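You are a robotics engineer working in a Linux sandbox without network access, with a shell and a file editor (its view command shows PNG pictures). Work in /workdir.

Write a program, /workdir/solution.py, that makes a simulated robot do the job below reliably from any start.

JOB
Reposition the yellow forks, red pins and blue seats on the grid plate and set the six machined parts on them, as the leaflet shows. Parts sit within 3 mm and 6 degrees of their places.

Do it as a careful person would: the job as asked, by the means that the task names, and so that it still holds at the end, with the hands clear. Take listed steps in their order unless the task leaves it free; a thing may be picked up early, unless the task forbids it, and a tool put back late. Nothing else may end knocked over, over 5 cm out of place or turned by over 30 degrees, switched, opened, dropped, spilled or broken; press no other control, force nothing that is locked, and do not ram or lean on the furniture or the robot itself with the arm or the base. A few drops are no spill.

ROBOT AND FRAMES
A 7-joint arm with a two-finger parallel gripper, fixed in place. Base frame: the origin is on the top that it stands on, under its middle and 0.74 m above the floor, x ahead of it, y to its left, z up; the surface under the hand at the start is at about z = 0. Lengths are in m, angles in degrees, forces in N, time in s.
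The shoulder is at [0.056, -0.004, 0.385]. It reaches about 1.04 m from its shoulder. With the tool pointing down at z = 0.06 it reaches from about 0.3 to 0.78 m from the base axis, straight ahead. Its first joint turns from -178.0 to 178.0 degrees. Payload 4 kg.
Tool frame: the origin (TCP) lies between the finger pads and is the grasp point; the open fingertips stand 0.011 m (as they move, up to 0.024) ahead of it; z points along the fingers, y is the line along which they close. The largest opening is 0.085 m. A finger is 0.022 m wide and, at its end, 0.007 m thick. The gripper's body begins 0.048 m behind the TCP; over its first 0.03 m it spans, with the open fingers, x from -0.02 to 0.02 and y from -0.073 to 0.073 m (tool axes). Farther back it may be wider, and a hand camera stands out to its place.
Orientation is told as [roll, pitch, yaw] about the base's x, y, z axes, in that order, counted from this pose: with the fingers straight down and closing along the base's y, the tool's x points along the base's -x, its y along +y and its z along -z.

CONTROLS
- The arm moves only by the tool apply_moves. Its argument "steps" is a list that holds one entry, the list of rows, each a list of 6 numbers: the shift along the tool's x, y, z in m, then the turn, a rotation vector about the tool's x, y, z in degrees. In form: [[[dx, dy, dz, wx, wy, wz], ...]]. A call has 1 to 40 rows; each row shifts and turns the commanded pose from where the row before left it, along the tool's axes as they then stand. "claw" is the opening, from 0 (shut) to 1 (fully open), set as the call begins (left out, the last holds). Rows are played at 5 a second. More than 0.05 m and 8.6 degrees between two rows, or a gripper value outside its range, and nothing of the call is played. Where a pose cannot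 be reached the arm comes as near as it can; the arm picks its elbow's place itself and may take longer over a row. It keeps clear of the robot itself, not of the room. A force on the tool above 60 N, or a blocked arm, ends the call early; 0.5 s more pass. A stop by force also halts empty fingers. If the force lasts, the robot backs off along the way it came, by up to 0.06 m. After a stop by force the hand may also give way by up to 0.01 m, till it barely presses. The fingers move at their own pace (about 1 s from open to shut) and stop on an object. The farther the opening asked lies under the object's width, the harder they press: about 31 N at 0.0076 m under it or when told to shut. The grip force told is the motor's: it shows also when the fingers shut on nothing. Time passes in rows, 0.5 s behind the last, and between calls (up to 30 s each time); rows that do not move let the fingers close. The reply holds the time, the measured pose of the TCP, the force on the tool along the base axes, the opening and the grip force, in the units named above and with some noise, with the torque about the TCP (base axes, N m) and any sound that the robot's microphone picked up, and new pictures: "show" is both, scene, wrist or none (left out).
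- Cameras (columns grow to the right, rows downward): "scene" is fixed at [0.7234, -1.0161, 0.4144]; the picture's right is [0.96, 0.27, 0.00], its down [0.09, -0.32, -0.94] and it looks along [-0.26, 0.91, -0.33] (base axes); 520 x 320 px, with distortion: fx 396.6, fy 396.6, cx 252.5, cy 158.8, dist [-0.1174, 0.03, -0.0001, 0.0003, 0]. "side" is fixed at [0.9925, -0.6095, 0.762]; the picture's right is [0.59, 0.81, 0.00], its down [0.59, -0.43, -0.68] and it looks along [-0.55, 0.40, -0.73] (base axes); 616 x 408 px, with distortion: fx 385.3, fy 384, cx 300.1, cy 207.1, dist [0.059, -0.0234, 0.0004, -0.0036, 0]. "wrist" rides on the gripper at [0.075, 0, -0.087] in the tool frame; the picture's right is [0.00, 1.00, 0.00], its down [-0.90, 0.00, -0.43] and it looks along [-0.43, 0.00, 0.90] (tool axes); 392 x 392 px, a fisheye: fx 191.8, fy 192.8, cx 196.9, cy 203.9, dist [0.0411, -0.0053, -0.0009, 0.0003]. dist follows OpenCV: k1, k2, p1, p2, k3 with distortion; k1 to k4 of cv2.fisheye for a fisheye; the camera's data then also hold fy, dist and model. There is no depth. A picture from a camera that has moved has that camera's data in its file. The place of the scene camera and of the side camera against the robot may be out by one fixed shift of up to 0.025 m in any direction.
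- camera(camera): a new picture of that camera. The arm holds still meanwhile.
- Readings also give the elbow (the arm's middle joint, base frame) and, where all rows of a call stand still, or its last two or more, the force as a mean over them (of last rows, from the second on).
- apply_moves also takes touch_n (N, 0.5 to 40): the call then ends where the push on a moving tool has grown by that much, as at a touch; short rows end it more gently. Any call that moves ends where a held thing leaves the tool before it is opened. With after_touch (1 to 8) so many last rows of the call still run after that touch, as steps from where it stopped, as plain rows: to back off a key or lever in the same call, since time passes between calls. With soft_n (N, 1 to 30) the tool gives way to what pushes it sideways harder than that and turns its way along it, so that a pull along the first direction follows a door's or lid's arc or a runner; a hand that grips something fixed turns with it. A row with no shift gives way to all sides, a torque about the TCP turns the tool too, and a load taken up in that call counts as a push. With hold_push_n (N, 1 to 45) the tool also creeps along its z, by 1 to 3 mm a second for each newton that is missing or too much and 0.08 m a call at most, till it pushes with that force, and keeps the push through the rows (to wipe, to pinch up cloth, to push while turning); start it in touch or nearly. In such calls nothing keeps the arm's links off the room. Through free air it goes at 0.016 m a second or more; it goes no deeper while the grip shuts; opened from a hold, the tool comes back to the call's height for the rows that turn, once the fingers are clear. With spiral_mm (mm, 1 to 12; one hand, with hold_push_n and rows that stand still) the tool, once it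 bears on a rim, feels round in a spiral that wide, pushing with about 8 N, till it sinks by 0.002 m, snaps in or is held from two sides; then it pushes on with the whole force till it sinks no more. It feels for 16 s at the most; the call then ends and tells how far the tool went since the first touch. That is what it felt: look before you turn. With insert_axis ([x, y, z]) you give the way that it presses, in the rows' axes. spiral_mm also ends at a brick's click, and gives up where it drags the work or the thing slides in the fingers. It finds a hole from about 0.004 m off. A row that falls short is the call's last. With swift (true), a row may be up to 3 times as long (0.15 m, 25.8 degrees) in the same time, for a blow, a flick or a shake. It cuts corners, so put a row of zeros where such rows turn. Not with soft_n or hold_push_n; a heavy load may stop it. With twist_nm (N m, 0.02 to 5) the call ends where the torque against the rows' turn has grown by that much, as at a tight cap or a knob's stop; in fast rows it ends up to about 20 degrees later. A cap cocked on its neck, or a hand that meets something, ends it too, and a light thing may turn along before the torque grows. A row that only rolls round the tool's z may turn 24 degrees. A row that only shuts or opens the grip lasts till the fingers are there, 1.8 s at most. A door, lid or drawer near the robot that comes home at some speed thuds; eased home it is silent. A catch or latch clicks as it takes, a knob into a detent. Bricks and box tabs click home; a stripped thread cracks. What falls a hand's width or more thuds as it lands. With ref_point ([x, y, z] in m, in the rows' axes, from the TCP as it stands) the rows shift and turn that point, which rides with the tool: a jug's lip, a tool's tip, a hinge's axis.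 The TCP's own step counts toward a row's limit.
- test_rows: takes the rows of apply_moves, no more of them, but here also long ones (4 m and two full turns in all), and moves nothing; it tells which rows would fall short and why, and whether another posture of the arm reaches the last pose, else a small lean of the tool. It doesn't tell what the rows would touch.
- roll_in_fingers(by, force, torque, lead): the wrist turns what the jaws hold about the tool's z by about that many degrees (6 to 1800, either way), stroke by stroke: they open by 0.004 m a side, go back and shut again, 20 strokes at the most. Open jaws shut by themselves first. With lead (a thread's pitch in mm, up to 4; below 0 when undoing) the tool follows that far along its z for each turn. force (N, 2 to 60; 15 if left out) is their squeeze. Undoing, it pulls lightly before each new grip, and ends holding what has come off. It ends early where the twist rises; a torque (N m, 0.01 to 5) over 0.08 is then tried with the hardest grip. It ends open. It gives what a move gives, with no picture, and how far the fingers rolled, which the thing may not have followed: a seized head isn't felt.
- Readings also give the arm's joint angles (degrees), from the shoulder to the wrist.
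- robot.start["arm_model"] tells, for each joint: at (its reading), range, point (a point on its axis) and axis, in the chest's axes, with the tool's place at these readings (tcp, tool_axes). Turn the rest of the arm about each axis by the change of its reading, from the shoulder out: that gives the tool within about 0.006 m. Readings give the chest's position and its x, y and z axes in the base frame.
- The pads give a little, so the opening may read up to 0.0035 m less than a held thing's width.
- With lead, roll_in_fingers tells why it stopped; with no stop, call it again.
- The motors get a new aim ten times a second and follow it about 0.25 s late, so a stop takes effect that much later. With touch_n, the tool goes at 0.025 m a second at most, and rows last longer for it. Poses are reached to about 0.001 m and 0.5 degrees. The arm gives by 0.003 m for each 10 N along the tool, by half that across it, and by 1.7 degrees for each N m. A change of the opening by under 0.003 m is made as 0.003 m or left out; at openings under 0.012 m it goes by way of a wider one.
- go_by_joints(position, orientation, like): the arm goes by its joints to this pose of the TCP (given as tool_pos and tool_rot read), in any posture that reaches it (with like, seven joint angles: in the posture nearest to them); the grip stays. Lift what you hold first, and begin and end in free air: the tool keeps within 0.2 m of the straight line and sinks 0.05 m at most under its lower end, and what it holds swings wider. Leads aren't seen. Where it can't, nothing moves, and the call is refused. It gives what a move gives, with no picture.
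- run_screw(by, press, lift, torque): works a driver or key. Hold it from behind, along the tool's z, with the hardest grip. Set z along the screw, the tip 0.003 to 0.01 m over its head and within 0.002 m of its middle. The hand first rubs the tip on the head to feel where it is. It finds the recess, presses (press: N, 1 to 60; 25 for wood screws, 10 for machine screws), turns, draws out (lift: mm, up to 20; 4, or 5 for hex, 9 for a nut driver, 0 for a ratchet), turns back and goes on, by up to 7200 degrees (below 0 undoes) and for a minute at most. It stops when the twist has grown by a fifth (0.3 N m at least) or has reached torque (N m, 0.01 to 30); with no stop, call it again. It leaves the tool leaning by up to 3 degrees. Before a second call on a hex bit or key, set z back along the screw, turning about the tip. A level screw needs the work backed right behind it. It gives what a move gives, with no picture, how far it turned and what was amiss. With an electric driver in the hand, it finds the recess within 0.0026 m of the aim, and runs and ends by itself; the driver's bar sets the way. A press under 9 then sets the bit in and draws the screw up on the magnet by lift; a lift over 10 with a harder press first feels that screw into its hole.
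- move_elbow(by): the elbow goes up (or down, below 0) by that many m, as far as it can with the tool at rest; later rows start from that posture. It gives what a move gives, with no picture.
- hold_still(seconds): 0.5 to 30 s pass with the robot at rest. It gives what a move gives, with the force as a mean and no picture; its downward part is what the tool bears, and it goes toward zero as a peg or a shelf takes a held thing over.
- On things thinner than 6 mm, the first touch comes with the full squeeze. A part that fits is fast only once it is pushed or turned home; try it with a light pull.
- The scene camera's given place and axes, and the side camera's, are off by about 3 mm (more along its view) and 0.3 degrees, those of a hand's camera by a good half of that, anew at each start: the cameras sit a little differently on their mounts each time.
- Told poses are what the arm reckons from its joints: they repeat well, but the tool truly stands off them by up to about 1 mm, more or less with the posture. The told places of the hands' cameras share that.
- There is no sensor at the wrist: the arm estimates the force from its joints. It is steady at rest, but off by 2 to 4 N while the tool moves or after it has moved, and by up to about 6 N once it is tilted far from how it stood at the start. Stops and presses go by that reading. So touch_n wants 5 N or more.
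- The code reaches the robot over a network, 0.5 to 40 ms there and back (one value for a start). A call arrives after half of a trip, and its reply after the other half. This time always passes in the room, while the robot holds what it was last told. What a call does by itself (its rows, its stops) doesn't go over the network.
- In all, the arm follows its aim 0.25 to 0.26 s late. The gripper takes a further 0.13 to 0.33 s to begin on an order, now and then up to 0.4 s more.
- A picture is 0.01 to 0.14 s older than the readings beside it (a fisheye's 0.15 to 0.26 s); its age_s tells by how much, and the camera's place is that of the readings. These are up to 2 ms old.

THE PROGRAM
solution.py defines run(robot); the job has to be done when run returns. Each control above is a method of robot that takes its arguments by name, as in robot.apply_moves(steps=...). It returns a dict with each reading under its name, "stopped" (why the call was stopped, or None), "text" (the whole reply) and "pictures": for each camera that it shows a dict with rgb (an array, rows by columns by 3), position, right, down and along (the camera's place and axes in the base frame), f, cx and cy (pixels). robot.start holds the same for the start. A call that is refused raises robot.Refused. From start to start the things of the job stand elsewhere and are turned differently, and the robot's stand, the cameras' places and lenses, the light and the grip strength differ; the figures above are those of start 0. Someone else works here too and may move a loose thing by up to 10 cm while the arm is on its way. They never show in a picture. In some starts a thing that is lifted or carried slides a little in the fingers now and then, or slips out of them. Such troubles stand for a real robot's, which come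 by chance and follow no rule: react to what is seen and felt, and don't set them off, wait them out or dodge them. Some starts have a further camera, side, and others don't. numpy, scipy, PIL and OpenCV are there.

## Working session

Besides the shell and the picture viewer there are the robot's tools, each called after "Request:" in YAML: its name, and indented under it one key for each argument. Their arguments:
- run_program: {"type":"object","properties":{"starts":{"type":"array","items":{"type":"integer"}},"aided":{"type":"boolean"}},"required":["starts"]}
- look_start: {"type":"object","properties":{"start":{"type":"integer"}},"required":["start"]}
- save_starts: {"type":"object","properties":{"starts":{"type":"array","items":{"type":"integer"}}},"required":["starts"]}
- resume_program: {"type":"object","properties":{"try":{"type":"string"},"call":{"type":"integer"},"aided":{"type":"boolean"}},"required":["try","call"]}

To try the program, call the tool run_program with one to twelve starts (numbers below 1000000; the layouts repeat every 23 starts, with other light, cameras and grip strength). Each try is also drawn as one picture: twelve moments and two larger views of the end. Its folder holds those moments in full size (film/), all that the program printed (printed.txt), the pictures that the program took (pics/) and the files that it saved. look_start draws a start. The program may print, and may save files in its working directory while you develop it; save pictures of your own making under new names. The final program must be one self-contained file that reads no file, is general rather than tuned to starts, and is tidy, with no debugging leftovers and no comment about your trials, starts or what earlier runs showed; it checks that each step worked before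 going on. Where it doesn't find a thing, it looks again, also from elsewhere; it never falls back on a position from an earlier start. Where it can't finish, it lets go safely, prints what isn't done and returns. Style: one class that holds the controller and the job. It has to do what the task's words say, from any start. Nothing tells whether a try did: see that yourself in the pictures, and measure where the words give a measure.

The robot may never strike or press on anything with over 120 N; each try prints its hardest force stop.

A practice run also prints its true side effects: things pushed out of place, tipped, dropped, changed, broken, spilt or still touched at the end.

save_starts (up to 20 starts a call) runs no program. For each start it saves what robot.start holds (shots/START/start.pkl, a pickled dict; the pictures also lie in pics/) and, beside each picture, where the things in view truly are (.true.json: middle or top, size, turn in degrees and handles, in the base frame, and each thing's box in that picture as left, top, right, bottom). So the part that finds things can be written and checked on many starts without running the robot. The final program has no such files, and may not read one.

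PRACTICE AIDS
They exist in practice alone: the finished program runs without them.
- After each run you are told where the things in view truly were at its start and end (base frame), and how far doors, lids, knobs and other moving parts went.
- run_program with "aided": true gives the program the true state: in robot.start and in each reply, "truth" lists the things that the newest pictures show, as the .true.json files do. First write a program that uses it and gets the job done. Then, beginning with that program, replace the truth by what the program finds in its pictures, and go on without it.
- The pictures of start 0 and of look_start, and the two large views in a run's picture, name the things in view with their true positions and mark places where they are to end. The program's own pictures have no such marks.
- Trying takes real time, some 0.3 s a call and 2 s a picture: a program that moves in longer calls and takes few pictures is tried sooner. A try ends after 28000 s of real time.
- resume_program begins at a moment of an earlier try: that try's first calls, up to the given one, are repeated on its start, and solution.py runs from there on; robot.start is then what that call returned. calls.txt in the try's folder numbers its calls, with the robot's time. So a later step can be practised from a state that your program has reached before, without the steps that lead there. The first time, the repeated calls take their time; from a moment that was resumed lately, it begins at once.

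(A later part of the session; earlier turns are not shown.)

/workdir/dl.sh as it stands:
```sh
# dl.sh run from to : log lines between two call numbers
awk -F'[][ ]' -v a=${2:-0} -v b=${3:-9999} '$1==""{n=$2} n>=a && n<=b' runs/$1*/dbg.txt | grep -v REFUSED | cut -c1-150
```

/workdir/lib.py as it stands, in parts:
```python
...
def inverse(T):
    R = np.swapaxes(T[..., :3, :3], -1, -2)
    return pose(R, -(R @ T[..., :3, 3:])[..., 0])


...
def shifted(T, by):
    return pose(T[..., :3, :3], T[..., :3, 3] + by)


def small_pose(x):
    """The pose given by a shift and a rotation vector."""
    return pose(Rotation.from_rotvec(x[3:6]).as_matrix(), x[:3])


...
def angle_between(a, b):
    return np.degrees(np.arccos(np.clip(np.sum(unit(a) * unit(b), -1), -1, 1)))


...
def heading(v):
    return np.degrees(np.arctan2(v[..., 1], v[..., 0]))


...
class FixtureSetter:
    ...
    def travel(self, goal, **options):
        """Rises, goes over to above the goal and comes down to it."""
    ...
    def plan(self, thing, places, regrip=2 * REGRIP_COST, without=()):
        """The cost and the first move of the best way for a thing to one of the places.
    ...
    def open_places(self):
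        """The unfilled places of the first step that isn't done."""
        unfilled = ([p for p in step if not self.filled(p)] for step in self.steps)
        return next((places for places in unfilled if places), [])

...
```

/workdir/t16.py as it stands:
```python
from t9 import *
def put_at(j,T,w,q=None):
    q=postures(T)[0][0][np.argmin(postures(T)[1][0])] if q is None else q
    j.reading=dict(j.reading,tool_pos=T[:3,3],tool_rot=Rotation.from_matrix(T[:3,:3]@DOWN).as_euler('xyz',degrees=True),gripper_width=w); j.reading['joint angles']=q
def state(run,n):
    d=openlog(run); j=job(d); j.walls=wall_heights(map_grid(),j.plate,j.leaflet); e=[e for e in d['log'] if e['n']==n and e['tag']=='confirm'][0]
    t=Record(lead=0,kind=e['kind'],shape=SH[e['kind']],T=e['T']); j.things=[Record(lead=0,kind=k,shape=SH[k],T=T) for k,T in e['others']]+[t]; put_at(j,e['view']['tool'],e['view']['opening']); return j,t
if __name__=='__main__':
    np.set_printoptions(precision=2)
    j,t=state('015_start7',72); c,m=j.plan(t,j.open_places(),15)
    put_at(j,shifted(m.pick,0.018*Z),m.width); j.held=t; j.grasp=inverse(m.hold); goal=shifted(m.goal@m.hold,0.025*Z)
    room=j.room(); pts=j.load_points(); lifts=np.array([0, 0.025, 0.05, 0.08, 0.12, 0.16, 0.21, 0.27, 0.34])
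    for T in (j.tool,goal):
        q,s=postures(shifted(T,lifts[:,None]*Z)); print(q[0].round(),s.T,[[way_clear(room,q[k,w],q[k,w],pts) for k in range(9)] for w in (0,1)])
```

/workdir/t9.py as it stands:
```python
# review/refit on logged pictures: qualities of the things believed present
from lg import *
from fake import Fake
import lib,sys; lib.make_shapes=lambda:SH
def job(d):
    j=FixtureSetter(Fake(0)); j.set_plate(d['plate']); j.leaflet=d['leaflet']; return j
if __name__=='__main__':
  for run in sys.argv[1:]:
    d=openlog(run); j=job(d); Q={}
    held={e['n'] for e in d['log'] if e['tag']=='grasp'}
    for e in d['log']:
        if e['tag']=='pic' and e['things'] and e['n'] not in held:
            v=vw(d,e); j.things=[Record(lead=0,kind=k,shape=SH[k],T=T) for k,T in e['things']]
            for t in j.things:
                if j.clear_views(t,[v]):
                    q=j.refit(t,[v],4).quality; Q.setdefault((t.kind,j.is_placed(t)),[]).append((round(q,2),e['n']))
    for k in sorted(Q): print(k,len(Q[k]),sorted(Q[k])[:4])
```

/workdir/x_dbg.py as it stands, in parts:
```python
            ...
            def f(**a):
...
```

View /workdir/v/a.png

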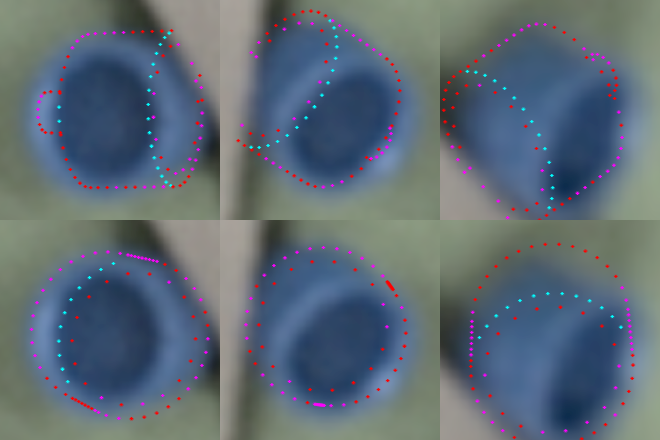

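Request:
run_program:
  starts: [1,4,6,8,9,10,11,12,13,15,16,18]
  aided: true

```text
start 1: the program ran to its end; ended at 528 s after 293 calls; force stops 0; side effects: none; picture: runs/020_start1/film.png
truly, at the start (base frame, m): yellow fork middle [0.3, -0.049, 0.045], turned 180.0 degrees; yellow fork middle [0.3, -0.109, 0.045], turned 180.0 degrees; red locating pin middle [0.706, -0.17, 0.024], turned 17.0 degrees; red locating pin middle [0.477, 0.065, 0.024], turned 94.0 degrees; red locating pin middle [0.384, 0.031, 0.024], turned 28.0 degrees; red locating pin middle [0.644, -0.323, 0.012], turned 0.0 degrees; blue seat middle [0.876, -0.087, 0.018], turned -148.0 degrees; blue seat middle [0.77, 0.085, 0.018], turned 151.0 degrees; blue seat middle [0.332, 0.154, 0.018], turned 172.0 degrees; brass shaft middle [0.769, -0.189, 0.012], turned -94.0 degrees; pillow block middle [0.882, -0.211, 0.022], turned 157.0 degrees; black tie bar middle [0.713, -0.077, 0.008], turned 94.0 degrees; brass bush middle [0.396, 0.105, 0.02], turned 91.0 degrees; steel bush middle [0.189, 0.115, 0.02], turned 44.0 degrees; nylon bush middle [0.21, -0.239, 0.02], turned 143.0 degrees; leaflet middle [0.471, -0.452, 0.133], turned -177.0 degrees
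truly, at the end (base frame, m): yellow fork middle [0.514, -0.195, 0.045], turned -90.0 degrees; yellow fork middle [0.626, -0.196, 0.045], turned 90.0 degrees; red locating pin middle [0.57, -0.045, 0.031], turned -119.0 degrees; red locating pin middle [0.51, -0.045, 0.031], turned 94.0 degrees; red locating pin middle [0.63, -0.045, 0.031], turned 178.0 degrees; red locating pin middle [0.45, -0.105, 0.031], turned -86.0 degrees; blue seat middle [0.269, -0.226, 0.025], turned 79.0 degrees; blue seat middle [0.329, -0.166, 0.025], turned -146.0 degrees; blue seat middle [0.39, -0.225, 0.025], turned 52.0 degrees; brass shaft middle [0.57, -0.196, 0.066], turned 0.0 degrees; pillow block middle [0.601, -0.045, 0.058], turned 180.0 degrees; black tie bar middle [0.481, -0.074, 0.044], turned -135.0 degrees; brass bush middle [0.39, -0.225, 0.052], turned -28.0 degrees; steel bush middle [0.33, -0.166, 0.052], turned -107.0 degrees; nylon bush middle [0.269, -0.226, 0.052], turned 144.0 degrees; leaflet middle [0.471, -0.452, 0.133], turned -177.0 degrees
All is in place.

start 4: the program ran to its end; ended at 623 s after 332 calls; force stops 0; side effects: none; picture: runs/020_start4/film.png
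truly, at the start (base frame, m): yellow fork middle [0.3, 0.301, 0.045], turned 180.0 degrees; yellow fork middle [0.419, 0.052, 0.011], turned 0.0 degrees; red locating pin middle [0.217, 0.257, 0.024], turned 144.0 degrees; red locating pin middle [0.175, 0.166, 0.012], turned -93.0 degrees; red locating pin middle [0.58, 0.438, 0.024], turned 48.0 degrees; red locating pin middle [0.395, 0.357, 0.024], turned 5.0 degrees; blue seat middle [0.653, 0.051, 0.019], turned -1.0 degrees; blue seat middle [0.79, 0.275, 0.018], turned -6.0 degrees; blue seat middle [0.512, 0.412, 0.018], turned 19.0 degrees; brass shaft middle [0.874, 0.171, 0.012], turned 132.0 degrees; pillow block middle [0.783, -0.024, 0.022], turned -154.0 degrees; black tie bar middle [0.813, 0.338, 0.008], turned 178.0 degrees; brass bush middle [0.09, 0.27, 0.02], turned -145.0 degrees; steel bush middle [0.401, 0.433, 0.02], turned 16.0 degrees; nylon bush middle [0.34, 0.392, 0.02], turned -167.0 degrees
truly, at the end (base frame, m): yellow fork middle [0.514, 0.155, 0.045], turned -90.0 degrees; yellow fork middle [0.626, 0.155, 0.045], turned 90.0 degrees; red locating pin middle [0.63, 0.304, 0.031], turned -50.0 degrees; red locating pin middle [0.57, 0.304, 0.031], turned 9.0 degrees; red locating pin middle [0.45, 0.245, 0.031], turned 84.0 degrees; red locating pin middle [0.511, 0.305, 0.031], turned 99.0 degrees; blue seat middle [0.33, 0.185, 0.025], turned -147.0 degrees; blue seat middle [0.39, 0.125, 0.025], turned -161.0 degrees; blue seat middle [0.27, 0.125, 0.025], turned -27.0 degrees; brass shaft middle [0.57, 0.156, 0.066], turned 0.0 degrees; pillow block middle [0.6, 0.305, 0.058], turned 180.0 degrees; black tie bar middle [0.48, 0.276, 0.044], turned 45.0 degrees; brass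 bush middle [0.391, 0.126, 0.052], turned -149.0 degrees; steel bush middle [0.33, 0.186, 0.052], turned 16.0 degrees; nylon bush middle [0.271, 0.126, 0.052], turned 134.0 degrees; leaflet middle [0.431, -0.087, 0.133], turned 177.0 degrees
Trying again: the pin slipped.
All is in place.

start 6: the program ran to its end; ended at 710 s after 381 calls; force stops 0; side effects: none; picture: runs/020_start6/film.png
truly, at the start (base frame, m): yellow fork middle [0.683, 0.001, 0.018], turned -48.0 degrees; yellow fork middle [0.75, 0.159, 0.045], turned 0.0 degrees; red locating pin middle [0.49, 0.0, 0.012], turned 19.0 degrees; red locating pin middle [0.655, 0.364, 0.012], turned -5.0 degrees; red locating pin middle [0.618, 0.03, 0.012], turned 117.0 degrees; red locating pin middle [0.863, 0.115, 0.024], turned -120.0 degrees; blue seat middle [0.384, 0.024, 0.019], turned 176.0 degrees; blue seat middle [0.374, 0.329, 0.018], turned 179.0 degrees; blue seat middle [0.582, 0.349, 0.019], turned -3.0 degrees; brass shaft middle [0.262, 0.441, 0.012], turned 26.0 degrees; pillow block middle [0.322, 0.151, 0.022], turned 95.0 degrees; black tie bar middle [0.265, 0.033, 0.008], turned -80.0 degrees; brass bush middle [0.791, -0.069, 0.02], turned 178.0 degrees; steel bush middle [0.928, 0.052, 0.02], turned 8.0 degrees; nylon bush middle [0.926, 0.168, 0.02], turned -23.0 degrees
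truly, at the end (base frame, m): yellow fork middle [0.424, 0.245, 0.045], turned -90.0 degrees; yellow fork middle [0.536, 0.245, 0.045], turned 90.0 degrees; red locating pin middle [0.48, 0.095, 0.031], turned -101.0 degrees; red locating pin middle [0.54, 0.096, 0.031], turned 101.0 degrees; red locating pin middle [0.42, 0.095, 0.031], turned 51.0 degrees; red locating pin middle [0.6, 0.156, 0.031], turned -116.0 degrees; blue seat middle [0.66, 0.275, 0.025], turned -53.0 degrees; blue seat middle [0.78, 0.275, 0.025], turned 26.0 degrees; blue seat middle [0.72, 0.215, 0.025], turned -143.0 degrees; brass shaft middle [0.48, 0.244, 0.066], turned -180.0 degrees; pillow block middle [0.45, 0.095, 0.058], turned 0.0 degrees; black tie bar middle [0.57, 0.126, 0.044], turned -135.0 degrees; brass bush middle [0.66, 0.275, 0.052], turned 174.0 degrees; steel bush middle [0.72, 0.216, 0.052], turned -7.0 degrees; nylon bush middle [0.779, 0.275, 0.052], turned -42.0 degrees; leaflet middle [0.609, 0.509, 0.133], turned 0.0 degrees
Trying again: the pin did not go onto its place.
Trying again: the pin slipped.
Trying again: the shaft slipped.
All is in place.

start 8: the program ran to its end; ended at 576 s after 327 calls; force stops 0; side effects: none; picture: runs/020_start8/film.png
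truly, at the start (base frame, m): yellow fork middle [0.7, -0.251, 0.045], turned 0.0 degrees; yellow fork middle [0.578, -0.34, 0.018], turned 103.0 degrees; red locating pin middle [0.372, -0.373, 0.024], turned 150.0 degrees; red locating pin middle [0.495, -0.022, 0.024], turned 122.0 degrees; red locating pin middle [0.68, -0.324, 0.024], turned -90.0 degrees; red locating pin middle [0.473, -0.361, 0.024], turned 49.0 degrees; blue seat middle [0.331, -0.004, 0.019], turned 5.0 degrees; blue seat middle [0.669, -0.002, 0.019], turned 1.0 degrees; blue seat middle [0.61, -0.135, 0.025], turned 0.0 degrees; brass shaft middle [0.106, -0.233, 0.012], turned -18.0 degrees; pillow block middle [0.2, -0.078, 0.022], turned 117.0 degrees; black tie bar middle [0.311, -0.445, 0.008], turned -106.0 degrees; brass bush middle [0.803, -0.222, 0.02], turned 128.0 degrees; steel bush middle [0.862, -0.382, 0.02], turned -142.0 degrees; nylon bush middle [0.873, -0.22, 0.02], turned -24.0 degrees
truly, at the end (base frame, m): yellow fork middle [0.374, -0.105, 0.045], turned -90.0 degrees; yellow fork middle [0.486, -0.105, 0.045], turned 90.0 degrees; red locating pin middle [0.55, -0.194, 0.031], turned 163.0 degrees; red locating pin middle [0.49, -0.254, 0.031], turned 45.0 degrees; red locating pin middle [0.371, -0.255, 0.031], turned -110.0 degrees; red locating pin middle [0.431, -0.255, 0.031], turned -175.0 degrees; blue seat middle [0.73, -0.074, 0.025], turned 18.0 degrees; blue seat middle [0.67, -0.135, 0.025], turned -34.0 degrees; blue seat middle [0.61, -0.074, 0.025], turned -12.0 degrees; brass shaft middle [0.43, -0.105, 0.066], turned 0.0 degrees; pillow block middle [0.401, -0.255, 0.058], turned 180.0 degrees; black tie bar middle [0.521, -0.224, 0.044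], turned -135.0 degrees; brass bush middle [0.611, -0.074, 0.052], turned -143.0 degrees; steel bush middle [0.67, -0.135, 0.052], turned -99.0 degrees; nylon bush middle [0.731, -0.074, 0.052], turned 37.0 degrees
Trying again: the grip on the seat failed.
All is in place.

start 9: the program ran to its end; ended at 152 s after 55 calls; force stops 0; side effects: none; picture: runs/020_start9/film.png
truly, at the start (base frame, m): yellow fork middle [0.75, 0.199, 0.045], turned 0.0 degrees; yellow fork middle [0.98, 0.1, 0.018], turned -56.0 degrees; red locating pin middle [0.311, 0.239, 0.024], turned -14.0 degrees; red locating pin middle [0.316, 0.158, 0.024], turned 7.0 degrees; red locating pin middle [0.532, 0.114, 0.012], turned 175.0 degrees; red locating pin middle [0.643, 0.124, 0.024], turned 92.0 degrees; blue seat middle [0.578, 0.429, 0.018], turned 40.0 degrees; blue seat middle [0.196, 0.391, 0.018], turned -12.0 degrees; blue seat middle [0.738, 0.446, 0.019], turned 6.0 degrees; brass shaft middle [0.218, 0.256, 0.012], turned -168.0 degrees; pillow block middle [0.299, 0.384, 0.022], turned -145.0 degrees; black tie bar middle [0.577, 0.049, 0.008], turned -61.0 degrees; brass bush middle [0.785, 0.046, 0.02], turned 150.0 degrees; steel bush middle [0.671, 0.075, 0.02], turned 81.0 degrees; nylon bush middle [0.855, 0.204, 0.02], turned 170.0 degrees
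truly, at the end (base frame, m): yellow fork middle [0.424, 0.345, 0.045], turned -90.0 degrees; yellow fork middle [1.052, -0.004, 0.011], turned 163.0 degrees; red locating pin middle [0.311, 0.239, 0.024], turned -14.0 degrees; red locating pin middle [0.316, 0.158, 0.024], turned 7.0 degrees; red locating pin middle [0.532, 0.114, 0.012], turned 175.0 degrees; red locating pin middle [0.643, 0.124, 0.024], turned 92.0 degrees; blue seat middle [0.578, 0.429, 0.018], turned 40.0 degrees; blue seat middle [0.196, 0.391, 0.018], turned -12.0 degrees; blue seat middle [0.738, 0.446, 0.019], turned 6.0 degrees; brass shaft middle [0.218, 0.256, 0.012], turned -168.0 degrees; pillow block middle [0.299, 0.384, 0.022], turned -145.0 degrees; black tie bar middle [0.577, 0.049, 0.008], turned -61.0 degrees; brass bush middle [0.785, 0.046, 0.02], turned 150.0 degrees; steel bush middle [0.671, 0.075, 0.02], turned 81.0 degrees; nylon bush middle [0.855, 0.204, 0.02], turned 170.0 degrees
Trying again: the fork slipped.
Trying again: no grip was found for the fork.
Trying again: no grip was found for the fork.
Trying again: no grip was found for the fork.
Trying again: no grip was found for the fork.
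Trying again: no grip was found for the fork.
Trying again: no grip was found for the fork.
Trying again: no grip was found for the fork.
Trying again: no grip was found for the fork.
Trying again: no grip was found for the fork.
Trying again: no grip was found for the fork.
Trying again: no grip was found for the fork.
Trying again: no grip was found for the fork.
Trying again: no grip was found for the fork.
Trying again: no grip was found for the fork.
Trying again: no grip was found for the fork.
Trying again: no grip was found for the fork.
Trying again: no grip was found for the fork.
Trying again: no grip was found for the fork.
Trying again: no grip was found for the fork.
Trying again: no grip was found for the fork.
Trying again: no grip was found for the fork.
Trying again: no grip was found for the fork.
Trying again: no grip was found for the fork.
Stopping: the fork would not go on.
Not done: fork at C3-C4, pin at A1, pin at B1, pin at C1, pin at D2, seat at E4, seat at F3, seat at G4, pillow block at A1-B1, tie bar at C1-D2, shaft at A3-C4, brass bush at E4, steel bush at F3, nylon bush at G4

start 10: the program ran to its end; ended at 482 s after 293 calls; force stops 0; side effects: none; picture: runs/020_start10/film.png
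truly, at the start (base frame, m): yellow fork middle [0.35, 0.201, 0.045], turned 180.0 degrees; yellow fork middle [0.337, 0.277, 0.041], turned 132.0 degrees; red locating pin middle [0.666, -0.024, 0.024], turned 107.0 degrees; red locating pin middle [0.533, 0.3, 0.024], turned -13.0 degrees; red locating pin middle [0.738, 0.185, 0.024], turned 126.0 degrees; red locating pin middle [0.542, 0.391, 0.024], turned -166.0 degrees; blue seat middle [0.497, -0.049, 0.019], turned 3.0 degrees; blue seat middle [0.426, 0.265, 0.018], turned 67.0 degrees; blue seat middle [0.408, -0.029, 0.018], turned -33.0 degrees; brass shaft middle [0.876, 0.13, 0.012], turned -86.0 degrees; pillow block middle [0.783, 0.067, 0.022], turned 67.0 degrees; black tie bar middle [0.777, 0.306, 0.008], turned 144.0 degrees; brass bush middle [0.149, 0.268, 0.02], turned -122.0 degrees; steel bush middle [0.182, 0.159, 0.02], turned 177.0 degrees; nylon bush middle [0.282, -0.033, 0.02], turned 120.0 degrees
truly, at the end (base frame, m): yellow fork middle [0.676, 0.055, 0.045], turned 90.0 degrees; yellow fork middle [0.564, 0.055, 0.045], turned -89.0 degrees; red locating pin middle [0.62, 0.204, 0.031], turned 24.0 degrees; red locating pin middle [0.5, 0.145, 0.031], turned -13.0 degrees; red locating pin middle [0.68, 0.204, 0.031], turned 125.0 degrees; red locating pin middle [0.56, 0.204, 0.031], turned 176.0 degrees; blue seat middle [0.38, 0.085, 0.025], turned -138.0 degrees; blue seat middle [0.32, 0.025, 0.025], turned -11.0 degrees; blue seat middle [0.44, 0.025, 0.025], turned -33.0 degrees; brass shaft middle [0.62, 0.055, 0.066], turned -179.0 degrees; pillow block middle [0.649, 0.204, 0.058], turned 180.0 degrees; black tie bar middle [0.529, 0.175, 0.044], turned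 -135.0 degrees; brass bush middle [0.439, 0.025, 0.052], turned -109.0 degrees; steel bush middle [0.38, 0.085, 0.052], turned -106.0 degrees; nylon bush middle [0.321, 0.026, 0.052], turned -165.0 degrees; leaflet middle [0.406, -0.188, 0.133], turned -175.0 degrees
Trying again: the pin slipped.
All is in place.

start 11: the program ran to its end; ended at 567 s after 319 calls; force stops 0; side effects: none; picture: runs/020_start11/film.png
truly, at the start (base frame, m): yellow fork middle [0.35, 0.251, 0.045], turned 180.0 degrees; yellow fork middle [0.35, 0.191, 0.045], turned 180.0 degrees; red locating pin middle [0.506, -0.001, 0.012], turned 178.0 degrees; red locating pin middle [0.543, 0.373, 0.024], turned -163.0 degrees; red locating pin middle [0.637, -0.007, 0.012], turned -180.0 degrees; red locating pin middle [0.269, 0.022, 0.024], turned 16.0 degrees; blue seat middle [0.453, -0.004, 0.019], turned 3.0 degrees; blue seat middle [0.735, -0.012, 0.018], turned -41.0 degrees; blue seat middle [0.301, 0.315, 0.018], turned -145.0 degrees; brass shaft middle [0.721, 0.317, 0.012], turned -175.0 degrees; pillow block middle [0.86, 0.103, 0.022], turned -15.0 degrees; black tie bar middle [0.772, 0.412, 0.008], turned -10.0 degrees; brass bush middle [0.382, 0.365, 0.02], turned 53.0 degrees; steel bush middle [0.253, 0.12, 0.02], turned 161.0 degrees; nylon bush middle [0.221, 0.329, 0.02], turned 145.0 degrees; leaflet middle [0.432, -0.123, 0.133], turned 178.0 degrees
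truly, at the end (base frame, m): yellow fork middle [0.564, 0.105, 0.045], turned -90.0 degrees; yellow fork middle [0.676, 0.105, 0.045], turned 90.0 degrees; red locating pin middle [0.56, 0.255, 0.031], turned 154.0 degrees; red locating pin middle [0.62, 0.255, 0.031], turned 16.0 degrees; red locating pin middle [0.5, 0.195, 0.031], turned -70.0 degrees; red locating pin middle [0.681, 0.255, 0.031], turned 167.0 degrees; blue seat middle [0.38, 0.135, 0.025], turned -100.0 degrees; blue seat middle [0.32, 0.075, 0.025], turned 67.0 degrees; blue seat middle [0.44, 0.075, 0.025], turned -174.0 degrees; brass shaft middle [0.621, 0.106, 0.066], turned -180.0 degrees; pillow block middle [0.651, 0.256, 0.058], turned 0.0 degrees; black tie bar middle [0.53, 0.226, 0.044], turned 45.0 degrees; brass bush middle [0.44, 0.075, 0.052], turned -172.0 degrees; steel bush middle [0.38, 0.136, 0.052], turned -124.0 degrees; nylon bush middle [0.321, 0.076, 0.052], turned 59.0 degrees; leaflet middle [0.432, -0.123, 0.133], turned 178.0 degrees
All is in place.

start 12: the program ran to its end; ended at 584 s after 327 calls; force stops 0; side effects: none; picture: runs/020_start12/film.png
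truly, at the start (base frame, m): yellow fork middle [0.19, 0.399, 0.018], turned 74.0 degrees; yellow fork middle [0.25, 0.241, 0.045], turned 180.0 degrees; red locating pin middle [0.332, 0.057, 0.024], turned 77.0 degrees; red locating pin middle [0.449, 0.046, 0.012], turned 5.0 degrees; red locating pin middle [0.472, 0.403, 0.012], turned 6.0 degrees; red locating pin middle [0.168, 0.317, 0.024], turned -26.0 degrees; blue seat middle [0.383, 0.367, 0.018], turned 126.0 degrees; blue seat middle [0.778, 0.379, 0.018], turned 88.0 degrees; blue seat middle [0.266, 0.047, 0.019], turned 3.0 degrees; brass shaft middle [0.66, 0.411, 0.012], turned 38.0 degrees; pillow block middle [0.522, 0.472, 0.022], turned -111.0 degrees; black tie bar middle [0.692, 0.163, 0.008], turned 141.0 degrees; brass bush middle [0.258, 0.509, 0.02], turned 74.0 degrees; steel bush middle [0.314, 0.373, 0.02], turned 140.0 degrees; nylon bush middle [0.124, 0.423, 0.02], turned -112.0 degrees; leaflet middle [0.366, -0.076, 0.133], turned 178.0 degrees
truly, at the end (base frame, m): yellow fork middle [0.464, 0.155, 0.045], turned -90.0 degrees; yellow fork middle [0.576, 0.155, 0.045], turned 90.0 degrees; red locating pin middle [0.58, 0.305, 0.031], turned -161.0 degrees; red locating pin middle [0.52, 0.305, 0.031], turned 35.0 degrees; red locating pin middle [0.4, 0.245, 0.031], turned -63.0 degrees; red locating pin middle [0.46, 0.305, 0.031], turned 112.0 degrees; blue seat middle [0.221, 0.125, 0.025], turned -100.0 degrees; blue seat middle [0.34, 0.125, 0.025], turned 175.0 degrees; blue seat middle [0.28, 0.185, 0.025], turned -109.0 degrees; brass shaft middle [0.521, 0.154, 0.066], turned 0.0 degrees; pillow block middle [0.55, 0.306, 0.058], turned -180.0 degrees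; black tie bar middle [0.43, 0.274, 0.044], turned -135.0 degrees; brass bush middle [0.34, 0.125, 0.052], turned -137.0 degrees; steel bush middle [0.28, 0.185, 0.052], turned -88.0 degrees; nylon bush middle [0.221, 0.126, 0.052], turned -153.0 degrees; leaflet middle [0.366, -0.076, 0.133], turned 178.0 degrees
Trying again: the pin did not go onto its place.
All is in place.

start 13: the program ran to its end; ended at 467 s after 266 calls; force stops 0; side effects: none; picture: runs/020_start13/film.png
truly, at the start (base frame, m): yellow fork middle [0.458, 0.32, 0.041], turned 138.0 degrees; yellow fork middle [0.315, 0.317, 0.041], turned 148.0 degrees; red locating pin middle [0.693, 0.221, 0.024], turned 169.0 degrees; red locating pin middle [0.651, 0.012, 0.024], turned 11.0 degrees; red locating pin middle [0.145, 0.4, 0.024], turned 164.0 degrees; red locating pin middle [0.688, 0.274, 0.024], turned -161.0 degrees; blue seat middle [0.705, 0.099, 0.018], turned -20.0 degrees; blue seat middle [0.57, 0.195, 0.025], turned -180.0 degrees; blue seat middle [0.278, -0.001, 0.019], turned -180.0 degrees; brass shaft middle [0.78, 0.108, 0.012], turned 112.0 degrees; pillow block middle [0.766, 0.252, 0.022], turned -108.0 degrees; black tie bar middle [0.672, 0.403, 0.008], turned -111.0 degrees; brass bush middle [0.097, 0.319, 0.02], turned 86.0 degrees; steel bush middle [0.332, 0.398, 0.02], turned 86.0 degrees; nylon bush middle [0.393, -0.004, 0.02], turned -55.0 degrees
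truly, at the end (base frame, m): yellow fork middle [0.514, 0.105, 0.045], turned -90.0 degrees; yellow fork middle [0.626, 0.105, 0.045], turned 90.0 degrees; red locating pin middle [0.57, 0.255, 0.031], turned 7.0 degrees; red locating pin middle [0.51, 0.255, 0.031], turned -109.0 degrees; red locating pin middle [0.45, 0.195, 0.031], turned -167.0 degrees; red locating pin middle [0.63, 0.255, 0.031], turned -116.0 degrees; blue seat middle [0.27, 0.075, 0.025], turned 55.0 degrees; blue seat middle [0.39, 0.075, 0.025], turned -85.0 degrees; blue seat middle [0.33, 0.136, 0.025], turned -12.0 degrees; brass shaft middle [0.57, 0.105, 0.066], turned 0.0 degrees; pillow block middle [0.601, 0.255, 0.058], turned 0.0 degrees; black tie bar middle [0.48, 0.225, 0.044], turned 45.0 degrees; brass bush middle [0.39, 0.076, 0.052], turned 42.0 degrees; steel bush middle [0.33, 0.136, 0.052], turned 87.0 degrees; nylon bush middle [0.271, 0.075, 0.052], turned -114.0 degrees; leaflet middle [0.423, -0.151, 0.133], turned 180.0 degrees
All is in place.

start 15: the program ran to its end; ended at 518 s after 299 calls; force stops 0; side effects: none; picture: runs/020_start15/film.png
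truly, at the start (base frame, m): yellow fork middle [0.2, 0.251, 0.045], turned 180.0 degrees; yellow fork middle [0.291, 0.411, 0.018], turned 34.0 degrees; red locating pin middle [0.177, 0.309, 0.024], turned 56.0 degrees; red locating pin middle [0.593, 0.267, 0.024], turned -45.0 degrees; red locating pin middle [0.23, 0.135, 0.031], turned -9.0 degrees; red locating pin middle [0.449, 0.306, 0.024], turned -3.0 degrees; blue seat middle [0.641, 0.168, 0.018], turned -1.0 degrees; blue seat middle [0.415, 0.004, 0.019], turned 177.0 degrees; blue seat middle [0.492, 0.017, 0.018], turned -109.0 degrees; brass shaft middle [0.737, 0.259, 0.012], turned -14.0 degrees; pillow block middle [0.649, -0.038, 0.022], turned -70.0 degrees; black tie bar middle [0.655, 0.103, 0.008], turned -169.0 degrees; brass bush middle [0.11, 0.398, 0.02], turned 145.0 degrees; steel bush middle [-0.063, 0.338, 0.02], turned -90.0 degrees; nylon bush middle [-0.005, 0.267, 0.02], turned 90.0 degrees
truly, at the end (base frame, m): yellow fork middle [0.414, 0.105, 0.045], turned -90.0 degrees; yellow fork middle [0.526, 0.105, 0.045], turned 90.0 degrees; red locating pin middle [0.35, 0.195, 0.031], turned -155.0 degrees; red locating pin middle [0.411, 0.255, 0.031], turned -10.0 degrees; red locating pin middle [0.53, 0.255, 0.031], turned 110.0 degrees; red locating pin middle [0.47, 0.255, 0.031], turned 88.0 degrees; blue seat middle [0.17, 0.075, 0.025], turned -97.0 degrees; blue seat middle [0.29, 0.075, 0.025], turned 154.0 degrees; blue seat middle [0.23, 0.135, 0.025], turned -110.0 degrees; brass shaft middle [0.47, 0.105, 0.066], turned 180.0 degrees; pillow block middle [0.5, 0.255, 0.058], turned 0.0 degrees; black tie bar middle [0.381, 0.225, 0.044], turned -135.0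 degrees; brass bush middle [0.291, 0.076, 0.052], turned 158.0 degrees; steel bush middle [0.23, 0.135, 0.052], turned -61.0 degrees; nylon bush middle [0.171, 0.076, 0.052], turned 10.0 degrees; leaflet middle [0.345, -0.127, 0.133], turned -179.0 degrees
Trying again: the pin slipped.
All is in place.

start 16: the program ran to its end; ended at 493 s after 286 calls; force stops 0; side effects: none; picture: runs/020_start16/film.png
truly, at the start (base frame, m): yellow fork middle [0.35, 0.201, 0.045], turned 180.0 degrees; yellow fork middle [0.35, 0.141, 0.045], turned 180.0 degrees; red locating pin middle [0.36, -0.023, 0.024], turned 123.0 degrees; red locating pin middle [0.5, 0.085, 0.031], turned 180.0 degrees; red locating pin middle [0.337, 0.265, 0.024], turned -61.0 degrees; red locating pin middle [0.299, -0.073, 0.012], turned -173.0 degrees; blue seat middle [0.741, 0.071, 0.018], turned 22.0 degrees; blue seat middle [0.588, 0.279, 0.019], turned 180.0 degrees; blue seat middle [0.499, 0.296, 0.018], turned 15.0 degrees; brass shaft middle [0.823, 0.051, 0.012], turned 95.0 degrees; pillow block middle [0.722, 0.357, 0.022], turned 29.0 degrees; black tie bar middle [0.779, 0.172, 0.008], turned -42.0 degrees; brass bush middle [0.421, 0.364, 0.02], turned 42.0 degrees; steel bush middle [0.231, 0.19, 0.02], turned -102.0 degrees; nylon bush middle [0.42, 0.275, 0.02], turned -66.0 degrees
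truly, at the end (base frame, m): yellow fork middle [0.564, 0.055, 0.045], turned -90.0 degrees; yellow fork middle [0.676, 0.055, 0.045], turned 90.0 degrees; red locating pin middle [0.62, 0.205, 0.031], turned -176.0 degrees; red locating pin middle [0.5, 0.145, 0.031], turned -178.0 degrees; red locating pin middle [0.56, 0.205, 0.031], turned -135.0 degrees; red locating pin middle [0.68, 0.204, 0.031], turned -43.0 degrees; blue seat middle [0.38, 0.085, 0.025], turned 123.0 degrees; blue seat middle [0.441, 0.025, 0.025], turned -12.0 degrees; blue seat middle [0.32, 0.025, 0.025], turned 32.0 degrees; brass shaft middle [0.619, 0.055, 0.066], turned 0.0 degrees; pillow block middle [0.65, 0.205, 0.058], turned 0.0 degrees; black tie bar middle [0.531, 0.176, 0.044], turned -135.0 degrees; brass bush middle [0.409, 0.32, 0.016], turned -10.0 degrees; steel bush middle [0.231, 0.19, 0.02], turned -102.0 degrees; nylon bush middle [0.42, 0.275, 0.02], turned -66.0 degrees
Trying again: the grip on the pin failed.
Trying again: the brass bush slipped.
Traceback (most recent call last):
  File "solution.py", line 2050, in run
    try: j.do_job()
         ~~~~~~~~^^
  File "solution.py", line 1980, in do_job
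    self.fill_places()
    ~~~~~~~~~~~~~~~~^^
  File "solution.py", line 1950, in fill_places
    self.recover() if self.held else self.advance(places)
    ~~~~~~~~~~~~^^
  File "solution.py", line 2043, in recover
    say('RECOVER',s.held and s.held.kind,s.opening); return FixtureSetter.recover(s,*a,**k)
                                                            ~~~~~~~~~~~~~~~~~~~~~^^^^^^^^^^
  File "solution.py", line 1873, in recover
    self.search(spot)
    ~~~~~~~~~~~^^^^^^
  File "solution.py", line 2041, in search
    say('SEARCH',s.missing()); FixtureSetter.search(s,*a,**k); say('searched; missing',s.missing())
                               ~~~~~~~~~~~~~~~~~~~~^^^^^^^^^^
  File "solution.py", line 1601, in search
    self.discover(views, spot, distance * 0.8)
    ~~~~~~~~~~~~~^^^^^^^^^^^^^^^^^^^^^^^^^^^^^
  File "solution.py", line 1560, in discover
    self.things += recognise(self.shapes, self.missing(), self.things, views, self.plate, self.leaflet, middle, reach)
                   ~~~~~~~~~^^^^^^^^^^^^^^^^^^^^^^^^^^^^^^^^^^^^^^^^^^^^^^^^^^^^^^^^^^^^^^^^^^^^^^^^^^^^^^^^^^^^^^^^^^
  File "solution.py", line 842, in recognise
    options += candidates(kind, shapes[kind], views, spot, plate, others, propped)
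               ~~~~~~~~~~^^^^^^^^^^^^^^^^^^^^^^^^^^^^^^^^^^^^^^^^^^^^^^^^^^^^^^^^^
  File "solution.py", line 819, in candidates
    options = guesses(kind, shape, views, spot, plate, propped) if views else []
              ~~~~~~~^^^^^^^^^^^^^^^^^^^^^^^^^^^^^^^^^^^^^^^^^^
  File "solution.py", line 715, in guesses
    inner, outer = (volume.ravel()[starts[:, None, None] + np.round((p + level * Z) / cell).astype(int) @ strides]
    ^^^^^^^^^^^^
  File "solution.py", line 715, in <genexpr>
    inner, outer = (volume.ravel()[starts[:, None, None] + np.round((p + level * Z) / cell).astype(int) @ strides]
                    ~~~~~~~~~~~~~~^^^^^^^^^^^^^^^^^^^^^^^^^^^^^^^^^^^^^^^^^^^^^^^^^^^^^^^^^^^^^^^^^^^^^^^^^^^^^^^^
IndexError: index 21555 is out of bounds for axis 0 with size 21142

start 18: the program ran to its end; ended at 500 s after 284 calls; force stops 0; side effects: none; picture: runs/020_start18/film.png
truly, at the start (base frame, m): yellow fork middle [0.577, -0.43, 0.018], turned -40.0 degrees; yellow fork middle [0.365, -0.19, 0.027], turned -28.0 degrees; red locating pin middle [0.384, 0.013, 0.024], turned 166.0 degrees; red locating pin middle [0.69, -0.055, 0.012], turned 136.0 degrees; red locating pin middle [0.567, 0.031, 0.024], turned 174.0 degrees; red locating pin middle [0.493, -0.285, 0.024], turned 170.0 degrees; blue seat middle [0.321, 0.151, 0.018], turned 76.0 degrees; blue seat middle [0.484, 0.135, 0.019], turned -146.0 degrees; blue seat middle [0.259, -0.152, 0.018], turned 134.0 degrees; brass shaft middle [0.346, 0.068, 0.012], turned 43.0 degrees; pillow block middle [0.185, -0.071, 0.022], turned -89.0 degrees; black tie bar middle [0.259, 0.011, 0.008], turned -31.0 degrees; brass bush middle [0.646, -0.543, 0.02], turned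 -87.0 degrees; steel bush middle [0.84, -0.341, 0.02], turned -55.0 degrees; nylon bush middle [0.398, -0.348, 0.02], turned 115.0 degrees; leaflet middle [0.718, 0.087, 0.133], turned -44.0 degrees
truly, at the end (base frame, m): yellow fork middle [0.473, 0.015, 0.045], turned -135.0 degrees; yellow fork middle [0.552, -0.065, 0.045], turned 45.0 degrees; red locating pin middle [0.449, -0.173, 0.031], turned 148.0 degrees; red locating pin middle [0.534, -0.173, 0.031], turned 50.0 degrees; red locating pin middle [0.407, -0.131, 0.031], turned -66.0 degrees; red locating pin middle [0.365, -0.088, 0.031], turned 109.0 degrees; blue seat middle [0.661, -0.131, 0.025], turned 5.0 degrees; blue seat middle [0.661, -0.216, 0.025], turned -81.0 degrees; blue seat middle [0.746, -0.216, 0.025], turned 57.0 degrees; brass shaft middle [0.512, -0.026, 0.066], turned -45.0 degrees; pillow block middle [0.387, -0.11, 0.058], turned -45.0 degrees; black tie bar middle [0.492, -0.173, 0.044], turned 0.0 degrees; brass bush middle [0.661, -0.132, 0.052], turned -86.0 degrees; steel bush middle [0.661, -0.216, 0.052], turned -72.0 degrees; nylon bush middle [0.747, -0.216, 0.052], turned -170.0 degrees; leaflet middle [0.718, 0.087, 0.133], turned -44.0 degrees
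All is in place.
```

```bash
cd /workdir && sh dl.sh 020_start9 0 60 | head -22; for r in 020_start4 020_start6 020_start10 020_start15 020_start16; do echo == $r; grep -v REFUSED runs/$r/dbg.txt | grep -B3 -A8 slipped | grep -E "PICK|STOP|RECOVER|confirm|searched" | cut -c1-130; done
```

```text
[20 t60] confirm fork q 0.74 moved 4.3 2.3 err [-0.9  0.5 -0.2] tilt 90/90  
[20 t60] PICK fork [948.1  79.   22. ] tilt 67 w 80 open 85 legs 2 -> bench tilt 68
[25 t67] STOP apply_moves stopped in row 5: the held thing left the tool; the commanded pose is now the measured one
*** Trying again: the fork slipped.
[25 t69] RECOVER fork 0.0068
[26 t71] forget fork [948.1  79.   22. ]
[28 t74] SEARCH ['fork']
[34 t82] searched; missing []
[36 t90] confirm fork q 0.85 moved 1.2 0.3 err [-0.8 -0.3 -0.8] tilt 0/0  
[36 t90] PICK fork [749.1 194.5   6.5] tilt 0 w 14 open 23 legs 1 -> ['A3', 'A4'] tilt 0
[42 t100] grasp q 0.87/0.88 w 13.9 [-0.1  0.4 -0.1] [-0.1 -0.   0.1] err [ 0.1  0.7 -0.2] tilt 0/0
[44 t104] push True 3.5s [0.4 1.2 0.4] F [-0.3  0.8  6.7]
[48 t107] confirm fork q 0.82 moved 1.4 0.7 err [ 0.2 -0.1 -0.3] tilt 0/0 PLACED 
[48 t107] forget fork [1041.1  -39.    21.7]
[48 t107] SEARCH ['fork']
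[54 t120] searched; missing []
[54 t120] DRAG fork [1041.   -39.3   21.7]
*** Trying again: no grip was found for the fork.
[54 t120] DRAG fork [1041.   -39.3   21.7]
*** Trying again: no grip was found for the fork.
[54 t120] DRAG fork [1041.   -39.3   21.7]
*** Trying again: no grip was found for the fork.
== 020_start4
[86 t172] confirm pin q 0.65 moved 0.8 4.8 err [-0.1 -0.2 -0.2] tilt 90/90  
[86 t172] PICK pin [230.9 447.8  11.8] tilt 22 w 24 open 33 legs 1 -> ['B1'] tilt 68
[90 t177] STOP apply_moves stopped in row 2: the held thing left the tool; the commanded pose is now the measured one
[90 t178] RECOVER pin 0.0
[92 t180] STOP apply_moves stopped in row 3: the held thing left the tool; the commanded pose is now the measured one
[100 t191] searched; missing []
[102 t197] confirm pin q 0.62 moved 0.5 0.5 err [-0.5 -0.8 -0.2] tilt 90/90  
[104 t201] confirm pin q 0.70 moved 0.8 1.0 err [ 0.2 -1.1 -0.2] tilt 90/90  
[104 t201] PICK pin [222.  439.7  11.8] tilt 22 w 24 open 33 legs 1 -> ['B1'] tilt 68
== 020_start6
[72 t159] RECOVER pin 0.0231
[75 t163] STOP apply_moves stopped in row 8: the held thing left the tool; the commanded pose is now the measured one
[75 t165] RECOVER pin 0.0
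[82 t175] searched; missing []
[84 t180] confirm pin q 0.60 moved 2.2 4.1 err [-0.8  0.3 -0.2] tilt 90/90  lead 0.79
[89 t189] confirm pin q 0.59 moved 0.4 4.3 err [-1.1  0.2 -0.2] tilt 90/90  lead 0.95
[91 t196] confirm pin q 0.60 moved 1.4 2.1 err [ 0.3  0.5 -0.2] tilt 90/90  
[304 t589] confirm shaft q 0.79 moved 1.6 1.1 err [-0.  -0.3  0. ] tilt 0/0  
[304 t589] PICK shaft [262.  440.7  12. ] tilt 0 w 28 open 37 legs 1 -> ['A3', 'C4'] tilt 0
[309 t595] STOP apply_moves stopped in row 6: the held thing left the tool; the commanded pose is now the measured one
[309 t597] RECOVER shaft 0.0
[316 t606] searched; missing []
[318 t614] confirm shaft q 0.75 moved 1.8 0.1 err [0.4 0.7 0. ] tilt 0/0  
[318 t614] PICK shaft [261.4 442.7  12. ] tilt 0 w 28 open 37 legs 1 -> ['A3', 'C4'] tilt 0
== 020_start10
[65 t122] confirm pin q 0.74 moved 1.6 0.4 err [-0.   1.2 -0.6] tilt 0/0 PLACED 
[67 t127] confirm pin q 0.79 moved 0.8 0.7 err [-0.4 -0.1 -0.9] tilt 0/0  
[67 t127] PICK pin [665.6 -24.1  -0.3] tilt 0 w 24 open 33 legs 1 -> ['B1'] tilt 0
[72 t134] RECOVER pin 0.0082
[81 t147] confirm pin q 0.75 moved 1.6 1.3 err [-0.3 -0.9 -0.9] tilt 0/0  
[83 t150] confirm pin q 0.73 moved 0.4 0.8 err [ 0.1 -1.1 -0.9] tilt 0/0  
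[83 t150] PICK pin [317.1 361.9  -0.3] tilt 0 w 24 open 33 legs 1 -> ['B1'] tilt 0
[95 t166] confirm pin q 0.79 moved 0.9 0.1 err [-0.   0.2 -0.6] tilt 0/0 PLACED 
[97 t169] confirm pin q 0.75 moved 1.5 2.9 err [-0.2 -0.7 -0.9] tilt 0/0  
== 020_start15
[50 t105] confirm pin q 0.69 moved 0.6 1.7 err [-0.1 -0.5 -0.9] tilt 0/0  
[50 t105] PICK pin [176.9 308.5  -0.3] tilt 23 w 24 open 33 legs 1 -> ['A1'] tilt 23
[55 t111] STOP apply_moves stopped in row 7: the held thing left the tool; the commanded pose is now the measured one
[55 t113] RECOVER pin 0.0
[64 t125] searched; missing []
[66 t130] confirm pin q 0.58 moved 0.8 0.9 err [-0.3 -0.9 -0.2] tilt 90/90  lead 0.68
[68 t136] confirm pin q 0.69 moved 1.3 0.4 err [ 0.9 -0.4 -0.2] tilt 90/90  lead 0.89
[68 t136] PICK pin [203.7 350.2  11.8] tilt 22 w 24 open 33 legs 1 -> ['D2'] tilt 68
== 020_start16
[274 t476] confirm brass bush q 0.81 moved 0.8 0.2 err [-0.7  0.  -0.7] tilt 0/0  
[274 t476] PICK brass bush [420.3 364.   -0. ] tilt 8 w 34 open 44 legs 1 -> ['E4'] tilt 8
[279 t482] STOP apply_moves stopped in row 4: the held thing left the tool; the commanded pose is now the measured one
[279 t483] RECOVER brass bush 0.0
```

```bash
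cd /workdir && export OMP_NUM_THREADS=1 OPENBLAS_NUM_THREADS=1 && sh dl.sh 015_start9 0 45 | tail -12; sed -n 19,28p runs/020_start9/calls.txt; ls runs/020_start9 runs/020_start9/film | head -30; cat > t29.py <<'E'
from t16 import *
np.set_printoptions(precision=3,suppress=True,linewidth=200)
j,t=state('020_start9',20); j.last=None
c,m=j.plan(t,j.open_places(),6)
print(c,[(a.T[:3,3],b.T[:3,3],heading(b.T[:3,2])) for a,g,b in m.legs]); print(m.hold, t.shape.inner.mean(0), m.pick)
put_at(j,shifted(m.pick,0.018*Z),m.width); j.held=t; j.grasp=inverse(m.hold); f=j.robot; f.T=j.tool; f.q=j.joints; f.r=j.reading
old=f.apply_moves
def am(steps,**k):
    T=f.T
    for r in steps[0][:9]:
        T=T@small_pose(np.r_[r[:3],np.radians(r[3:])]); print(T[:3,3],'%.0f'%angle_between(T[:3,2],-Z))
    return old(steps,**k)
f.apply_moves=am
j.travel(shifted(m.goal@m.hold,0.012*Z)); print(f.calls)
E
python3 t29.py
```

```text
[20 t50] confirm fork q 0.71 moved 6.4 180.0 err [-0.   1.7 -2.6] tilt 90/90 
[20 t50] PICK fork [948.8  80.3  21.2] tilt 68 w 80 open 85 legs 2 -> bench tilt 68
[29 t68] grasp q 0.67/0.69 w 80.0 [0.  0.1 0.7] [ 0.5 -0.  -0. ] err [-0.3  0.4 -1.6] tilt 90/90
[31 t71] push True 2.4s [ 0.3  0.2 -1.6] F [0.6 1.5 3.8]
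[35 t74] confirm fork q 0.62 moved 1.5 0.5 err [-1.   0.3 -0.1] tilt 90/90 
*** Trying again: no clear way for the arm.
[37 t82] confirm fork q 0.86 moved 2.7 0.8 err [ 1.1 -0.9 -1.1] tilt 90/90 
[37 t82] PICK fork [123.9 495.   22.9] tilt 37 w 68 open 78 legs 1 -> ['A3', 'A4'] tilt 53
19 59.5 s apply_moves
20 59.5 s camera
21 63.3 s apply_moves
22 64.5 s apply_moves
23 66.3 s apply_moves
24 67.2 s apply_moves
25 69.4 s apply_moves
26 71.0 s hold_still
27 71.9 s apply_moves
28 73.8 s apply_moves
runs/020_start9:
calls.txt
dbg.txt
film
film.png
log.pkl
pics
printed.txt
solution.py

runs/020_start9/film:
00_0s.png
01_15s.png
02_22s.png
03_38s.png
04_60s.png
05_72s.png
06_78s.png
07_95s.png
08_102s.png
09_113s.png
10_120s.png
11_152s.png
11.814101278114283 [(array([0.946, 0.08 , 0.027]), array([ 0.412, -0.006,  0.022]), np.float64(90.0)), (array([ 0.412, -0.006,  0.022]), array([0.42 , 0.345, 0.007]), np.float64(0.0))]
[[ 0.     1.     0.     0.   ]
 [-0.866  0.     0.5    0.005]
 [ 0.5    0.     0.866  0.019]
 [ 0.     0.     0.     1.   ]] [-0.     0.011  0.036] [[ 0.424  0.544  0.724  0.961]
 [ 0.292 -0.839  0.46   0.09 ]
 [ 0.857  0.017 -0.515  0.022]
 [ 0.     0.     0.     1.   ]]
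[0.961 0.09  0.072] 59
[0.961 0.09  0.105] 59
[0.961 0.09  0.138] 59
[0.961 0.09  0.171] 59
[0.961 0.09  0.204] 59
[0.412 0.013 0.119] 60
[0.412 0.013 0.089] 60
[0.412 0.013 0.059] 60
[0.412 0.013 0.029] 60
[0.412 0.013 0.029] 60
['r5', 'J103', 'J103', 'r5']
```

```bash
cd /workdir && for r in 020_start6 020_start12; do echo == $r; grep -v REFUSED runs/$r/dbg.txt | grep -B5 -A3 "did not go" | cut -c1-140; done; for r in 020_start8 020_start16; do echo == $r; grep -v REFUSED runs/$r/dbg.txt | grep -B6 -A3 "grip on" | cut -c1-140; done; grep -c "push True [0-9][0-9]\|push True [5-9]" runs/020*/dbg.txt | tr '\n' ' '; grep -h "push False\|POSTURE\|SHORT" runs/020*/dbg.txt | cut -c1-150
```

```text
== 020_start6
[58 t135] confirm fork q 0.73 moved 0.8 0.5 err [-0.4  0.6 -0.3] tilt 0/0 PLACED 
[62 t141] confirm pin q 0.55 moved 0.9 0.5 err [-0.8  0.4 -0.2] tilt 90/90  lead 0.86
[64 t148] confirm pin q 0.54 moved 0.7 0.1 err [-0.4  1.  -0.2] tilt 90/90  
[64 t148] PICK pin [652.1 341.8  11.8] tilt 0 w 24 open 33 legs 2 -> bench tilt 0
[72 t159] grasp q 0.46/0.66 w 23.1 [-1.6  0.5  3.8] [-0.1 19.7 -0.5] err [-0.5  2.2 -3.5] tilt 110/90
*** Trying again: the pin did not go onto its place.
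[72 t159] RECOVER pin 0.0231
[75 t163] STOP apply_moves stopped in row 8: the held thing left the tool; the commanded pose is now the measured one
*** Trying again: the pin slipped.
== 020_start12
[46 t104] push True 6.0s [-2.2  0.2 -0.5] F [0.7 0.  1. ]
[50 t107] confirm fork q 0.65 moved 1.3 0.2 err [ 0.3 -0.6 -0.3] tilt 0/0 PLACED 
[52 t114] confirm pin q 0.56 moved 0.8 1.3 err [ 1.3 -1.4 -0.2] tilt 90/90  lead 0.86
[52 t114] PICK pin [449.2  68.   11.8] tilt 0 w 24 open 33 legs 2 -> bench tilt 0
[58 t129] grasp q 0.49/0.73 w 23.3 [-1.7  0.2  3.1] [ 0. 19. -0.] err [-0.6  2.7 -3.4] tilt 109/90
*** Trying again: the pin did not go onto its place.
[58 t129] RECOVER pin 0.0233
[67 t143] confirm pin q 0.34 moved 0.9 1.5 err [0.  1.5 0.5] tilt 108/90  lead 0.99
[69 t152] confirm pin q 0.61 moved 2.5 91.1 err [ 1.  -0.7 -0.2] tilt 90/90  lead 0.65
== 020_start8
[162 t313] confirm seat q 0.82 moved 2.0 1.7 err [ 1.3 -0.2 -0.1] tilt 90/90  
[162 t313] PICK seat [333.9 -22.   18.9] tilt 22 w 38 open 47 legs 1 -> ['G4'] tilt 68
[164 t316] STOP apply_moves stopped in row 2: the arm was blocked (forearm on something outside); the commanded pose i
[166 t318] forget seat [333.9 -22.   18.9]
[166 t318] SEARCH ['seat']
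[170 t324] searched; missing []
*** Trying again: the grip on the seat failed.
[174 t336] confirm seat q 0.86 moved 0.8 0.6 err [-0.3  0.8 -0.1] tilt 90/90  
[174 t336] PICK seat [342.5 -20.   18.9] tilt 23 w 38 open 47 legs 2 -> bench tilt 23
[180 t349] grasp q 0.61/0.62 w 37.6 [ 0.6  0.4 -0.5] [-0.  -0.1 -0. ] err [0.1 1.2 0.4] tilt 90/89
== 020_start16
[83 t153] confirm pin q 0.59 moved 2.1 0.2 err [-1.   0.9 -0.2] tilt 90/90  
[88 t164] confirm pin q 0.69 moved 0.6 1.2 err [-1.7  0.9 -0.2] tilt 90/90  
[88 t164] PICK pin [542.2 385.7  11.8] tilt 22 w 24 open 33 legs 1 -> ['A1'] tilt 68
[93 t171] forget pin [542.2 385.7  11.8]
[93 t171] SEARCH ['pin']
[100 t185] searched; missing []
*** Trying again: the grip on the pin failed.
[102 t189] confirm pin q 0.62 moved 1.2 0.6 err [-1.3 -0.3 -0.2] tilt 90/90  
[104 t194] confirm pin q 0.66 moved 1.2 1.9 err [-0.2  0.1 -0.2] tilt 90/90  
[104 t194] PICK pin [491.6 438.6  11.8] tilt 22 w 24 open 33 legs 1 -> ['A1'] tilt 68
runs/020_start1/dbg.txt:1 runs/020_start10/dbg.txt:1 runs/020_start11/dbg.txt:0 runs/020_start12/dbg.txt:2 runs/020_start13/dbg.txt:0 runs/020_start15/dbg.txt:0 runs/020_start16/dbg.txt:2 runs/020_start18/dbg.txt:0 runs/020_start4/dbg.txt:1 runs/020_start6/dbg.txt:1 runs/020_start8/dbg.txt:1 runs/020_start9/dbg.txt:0 [25 t71] POSTURE [   9.    85.8   -8.7   15.3 -156.1  -96.2   41.5] [  10.    85.     0.    16.5 -164.7  -95.1   42.6]
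```

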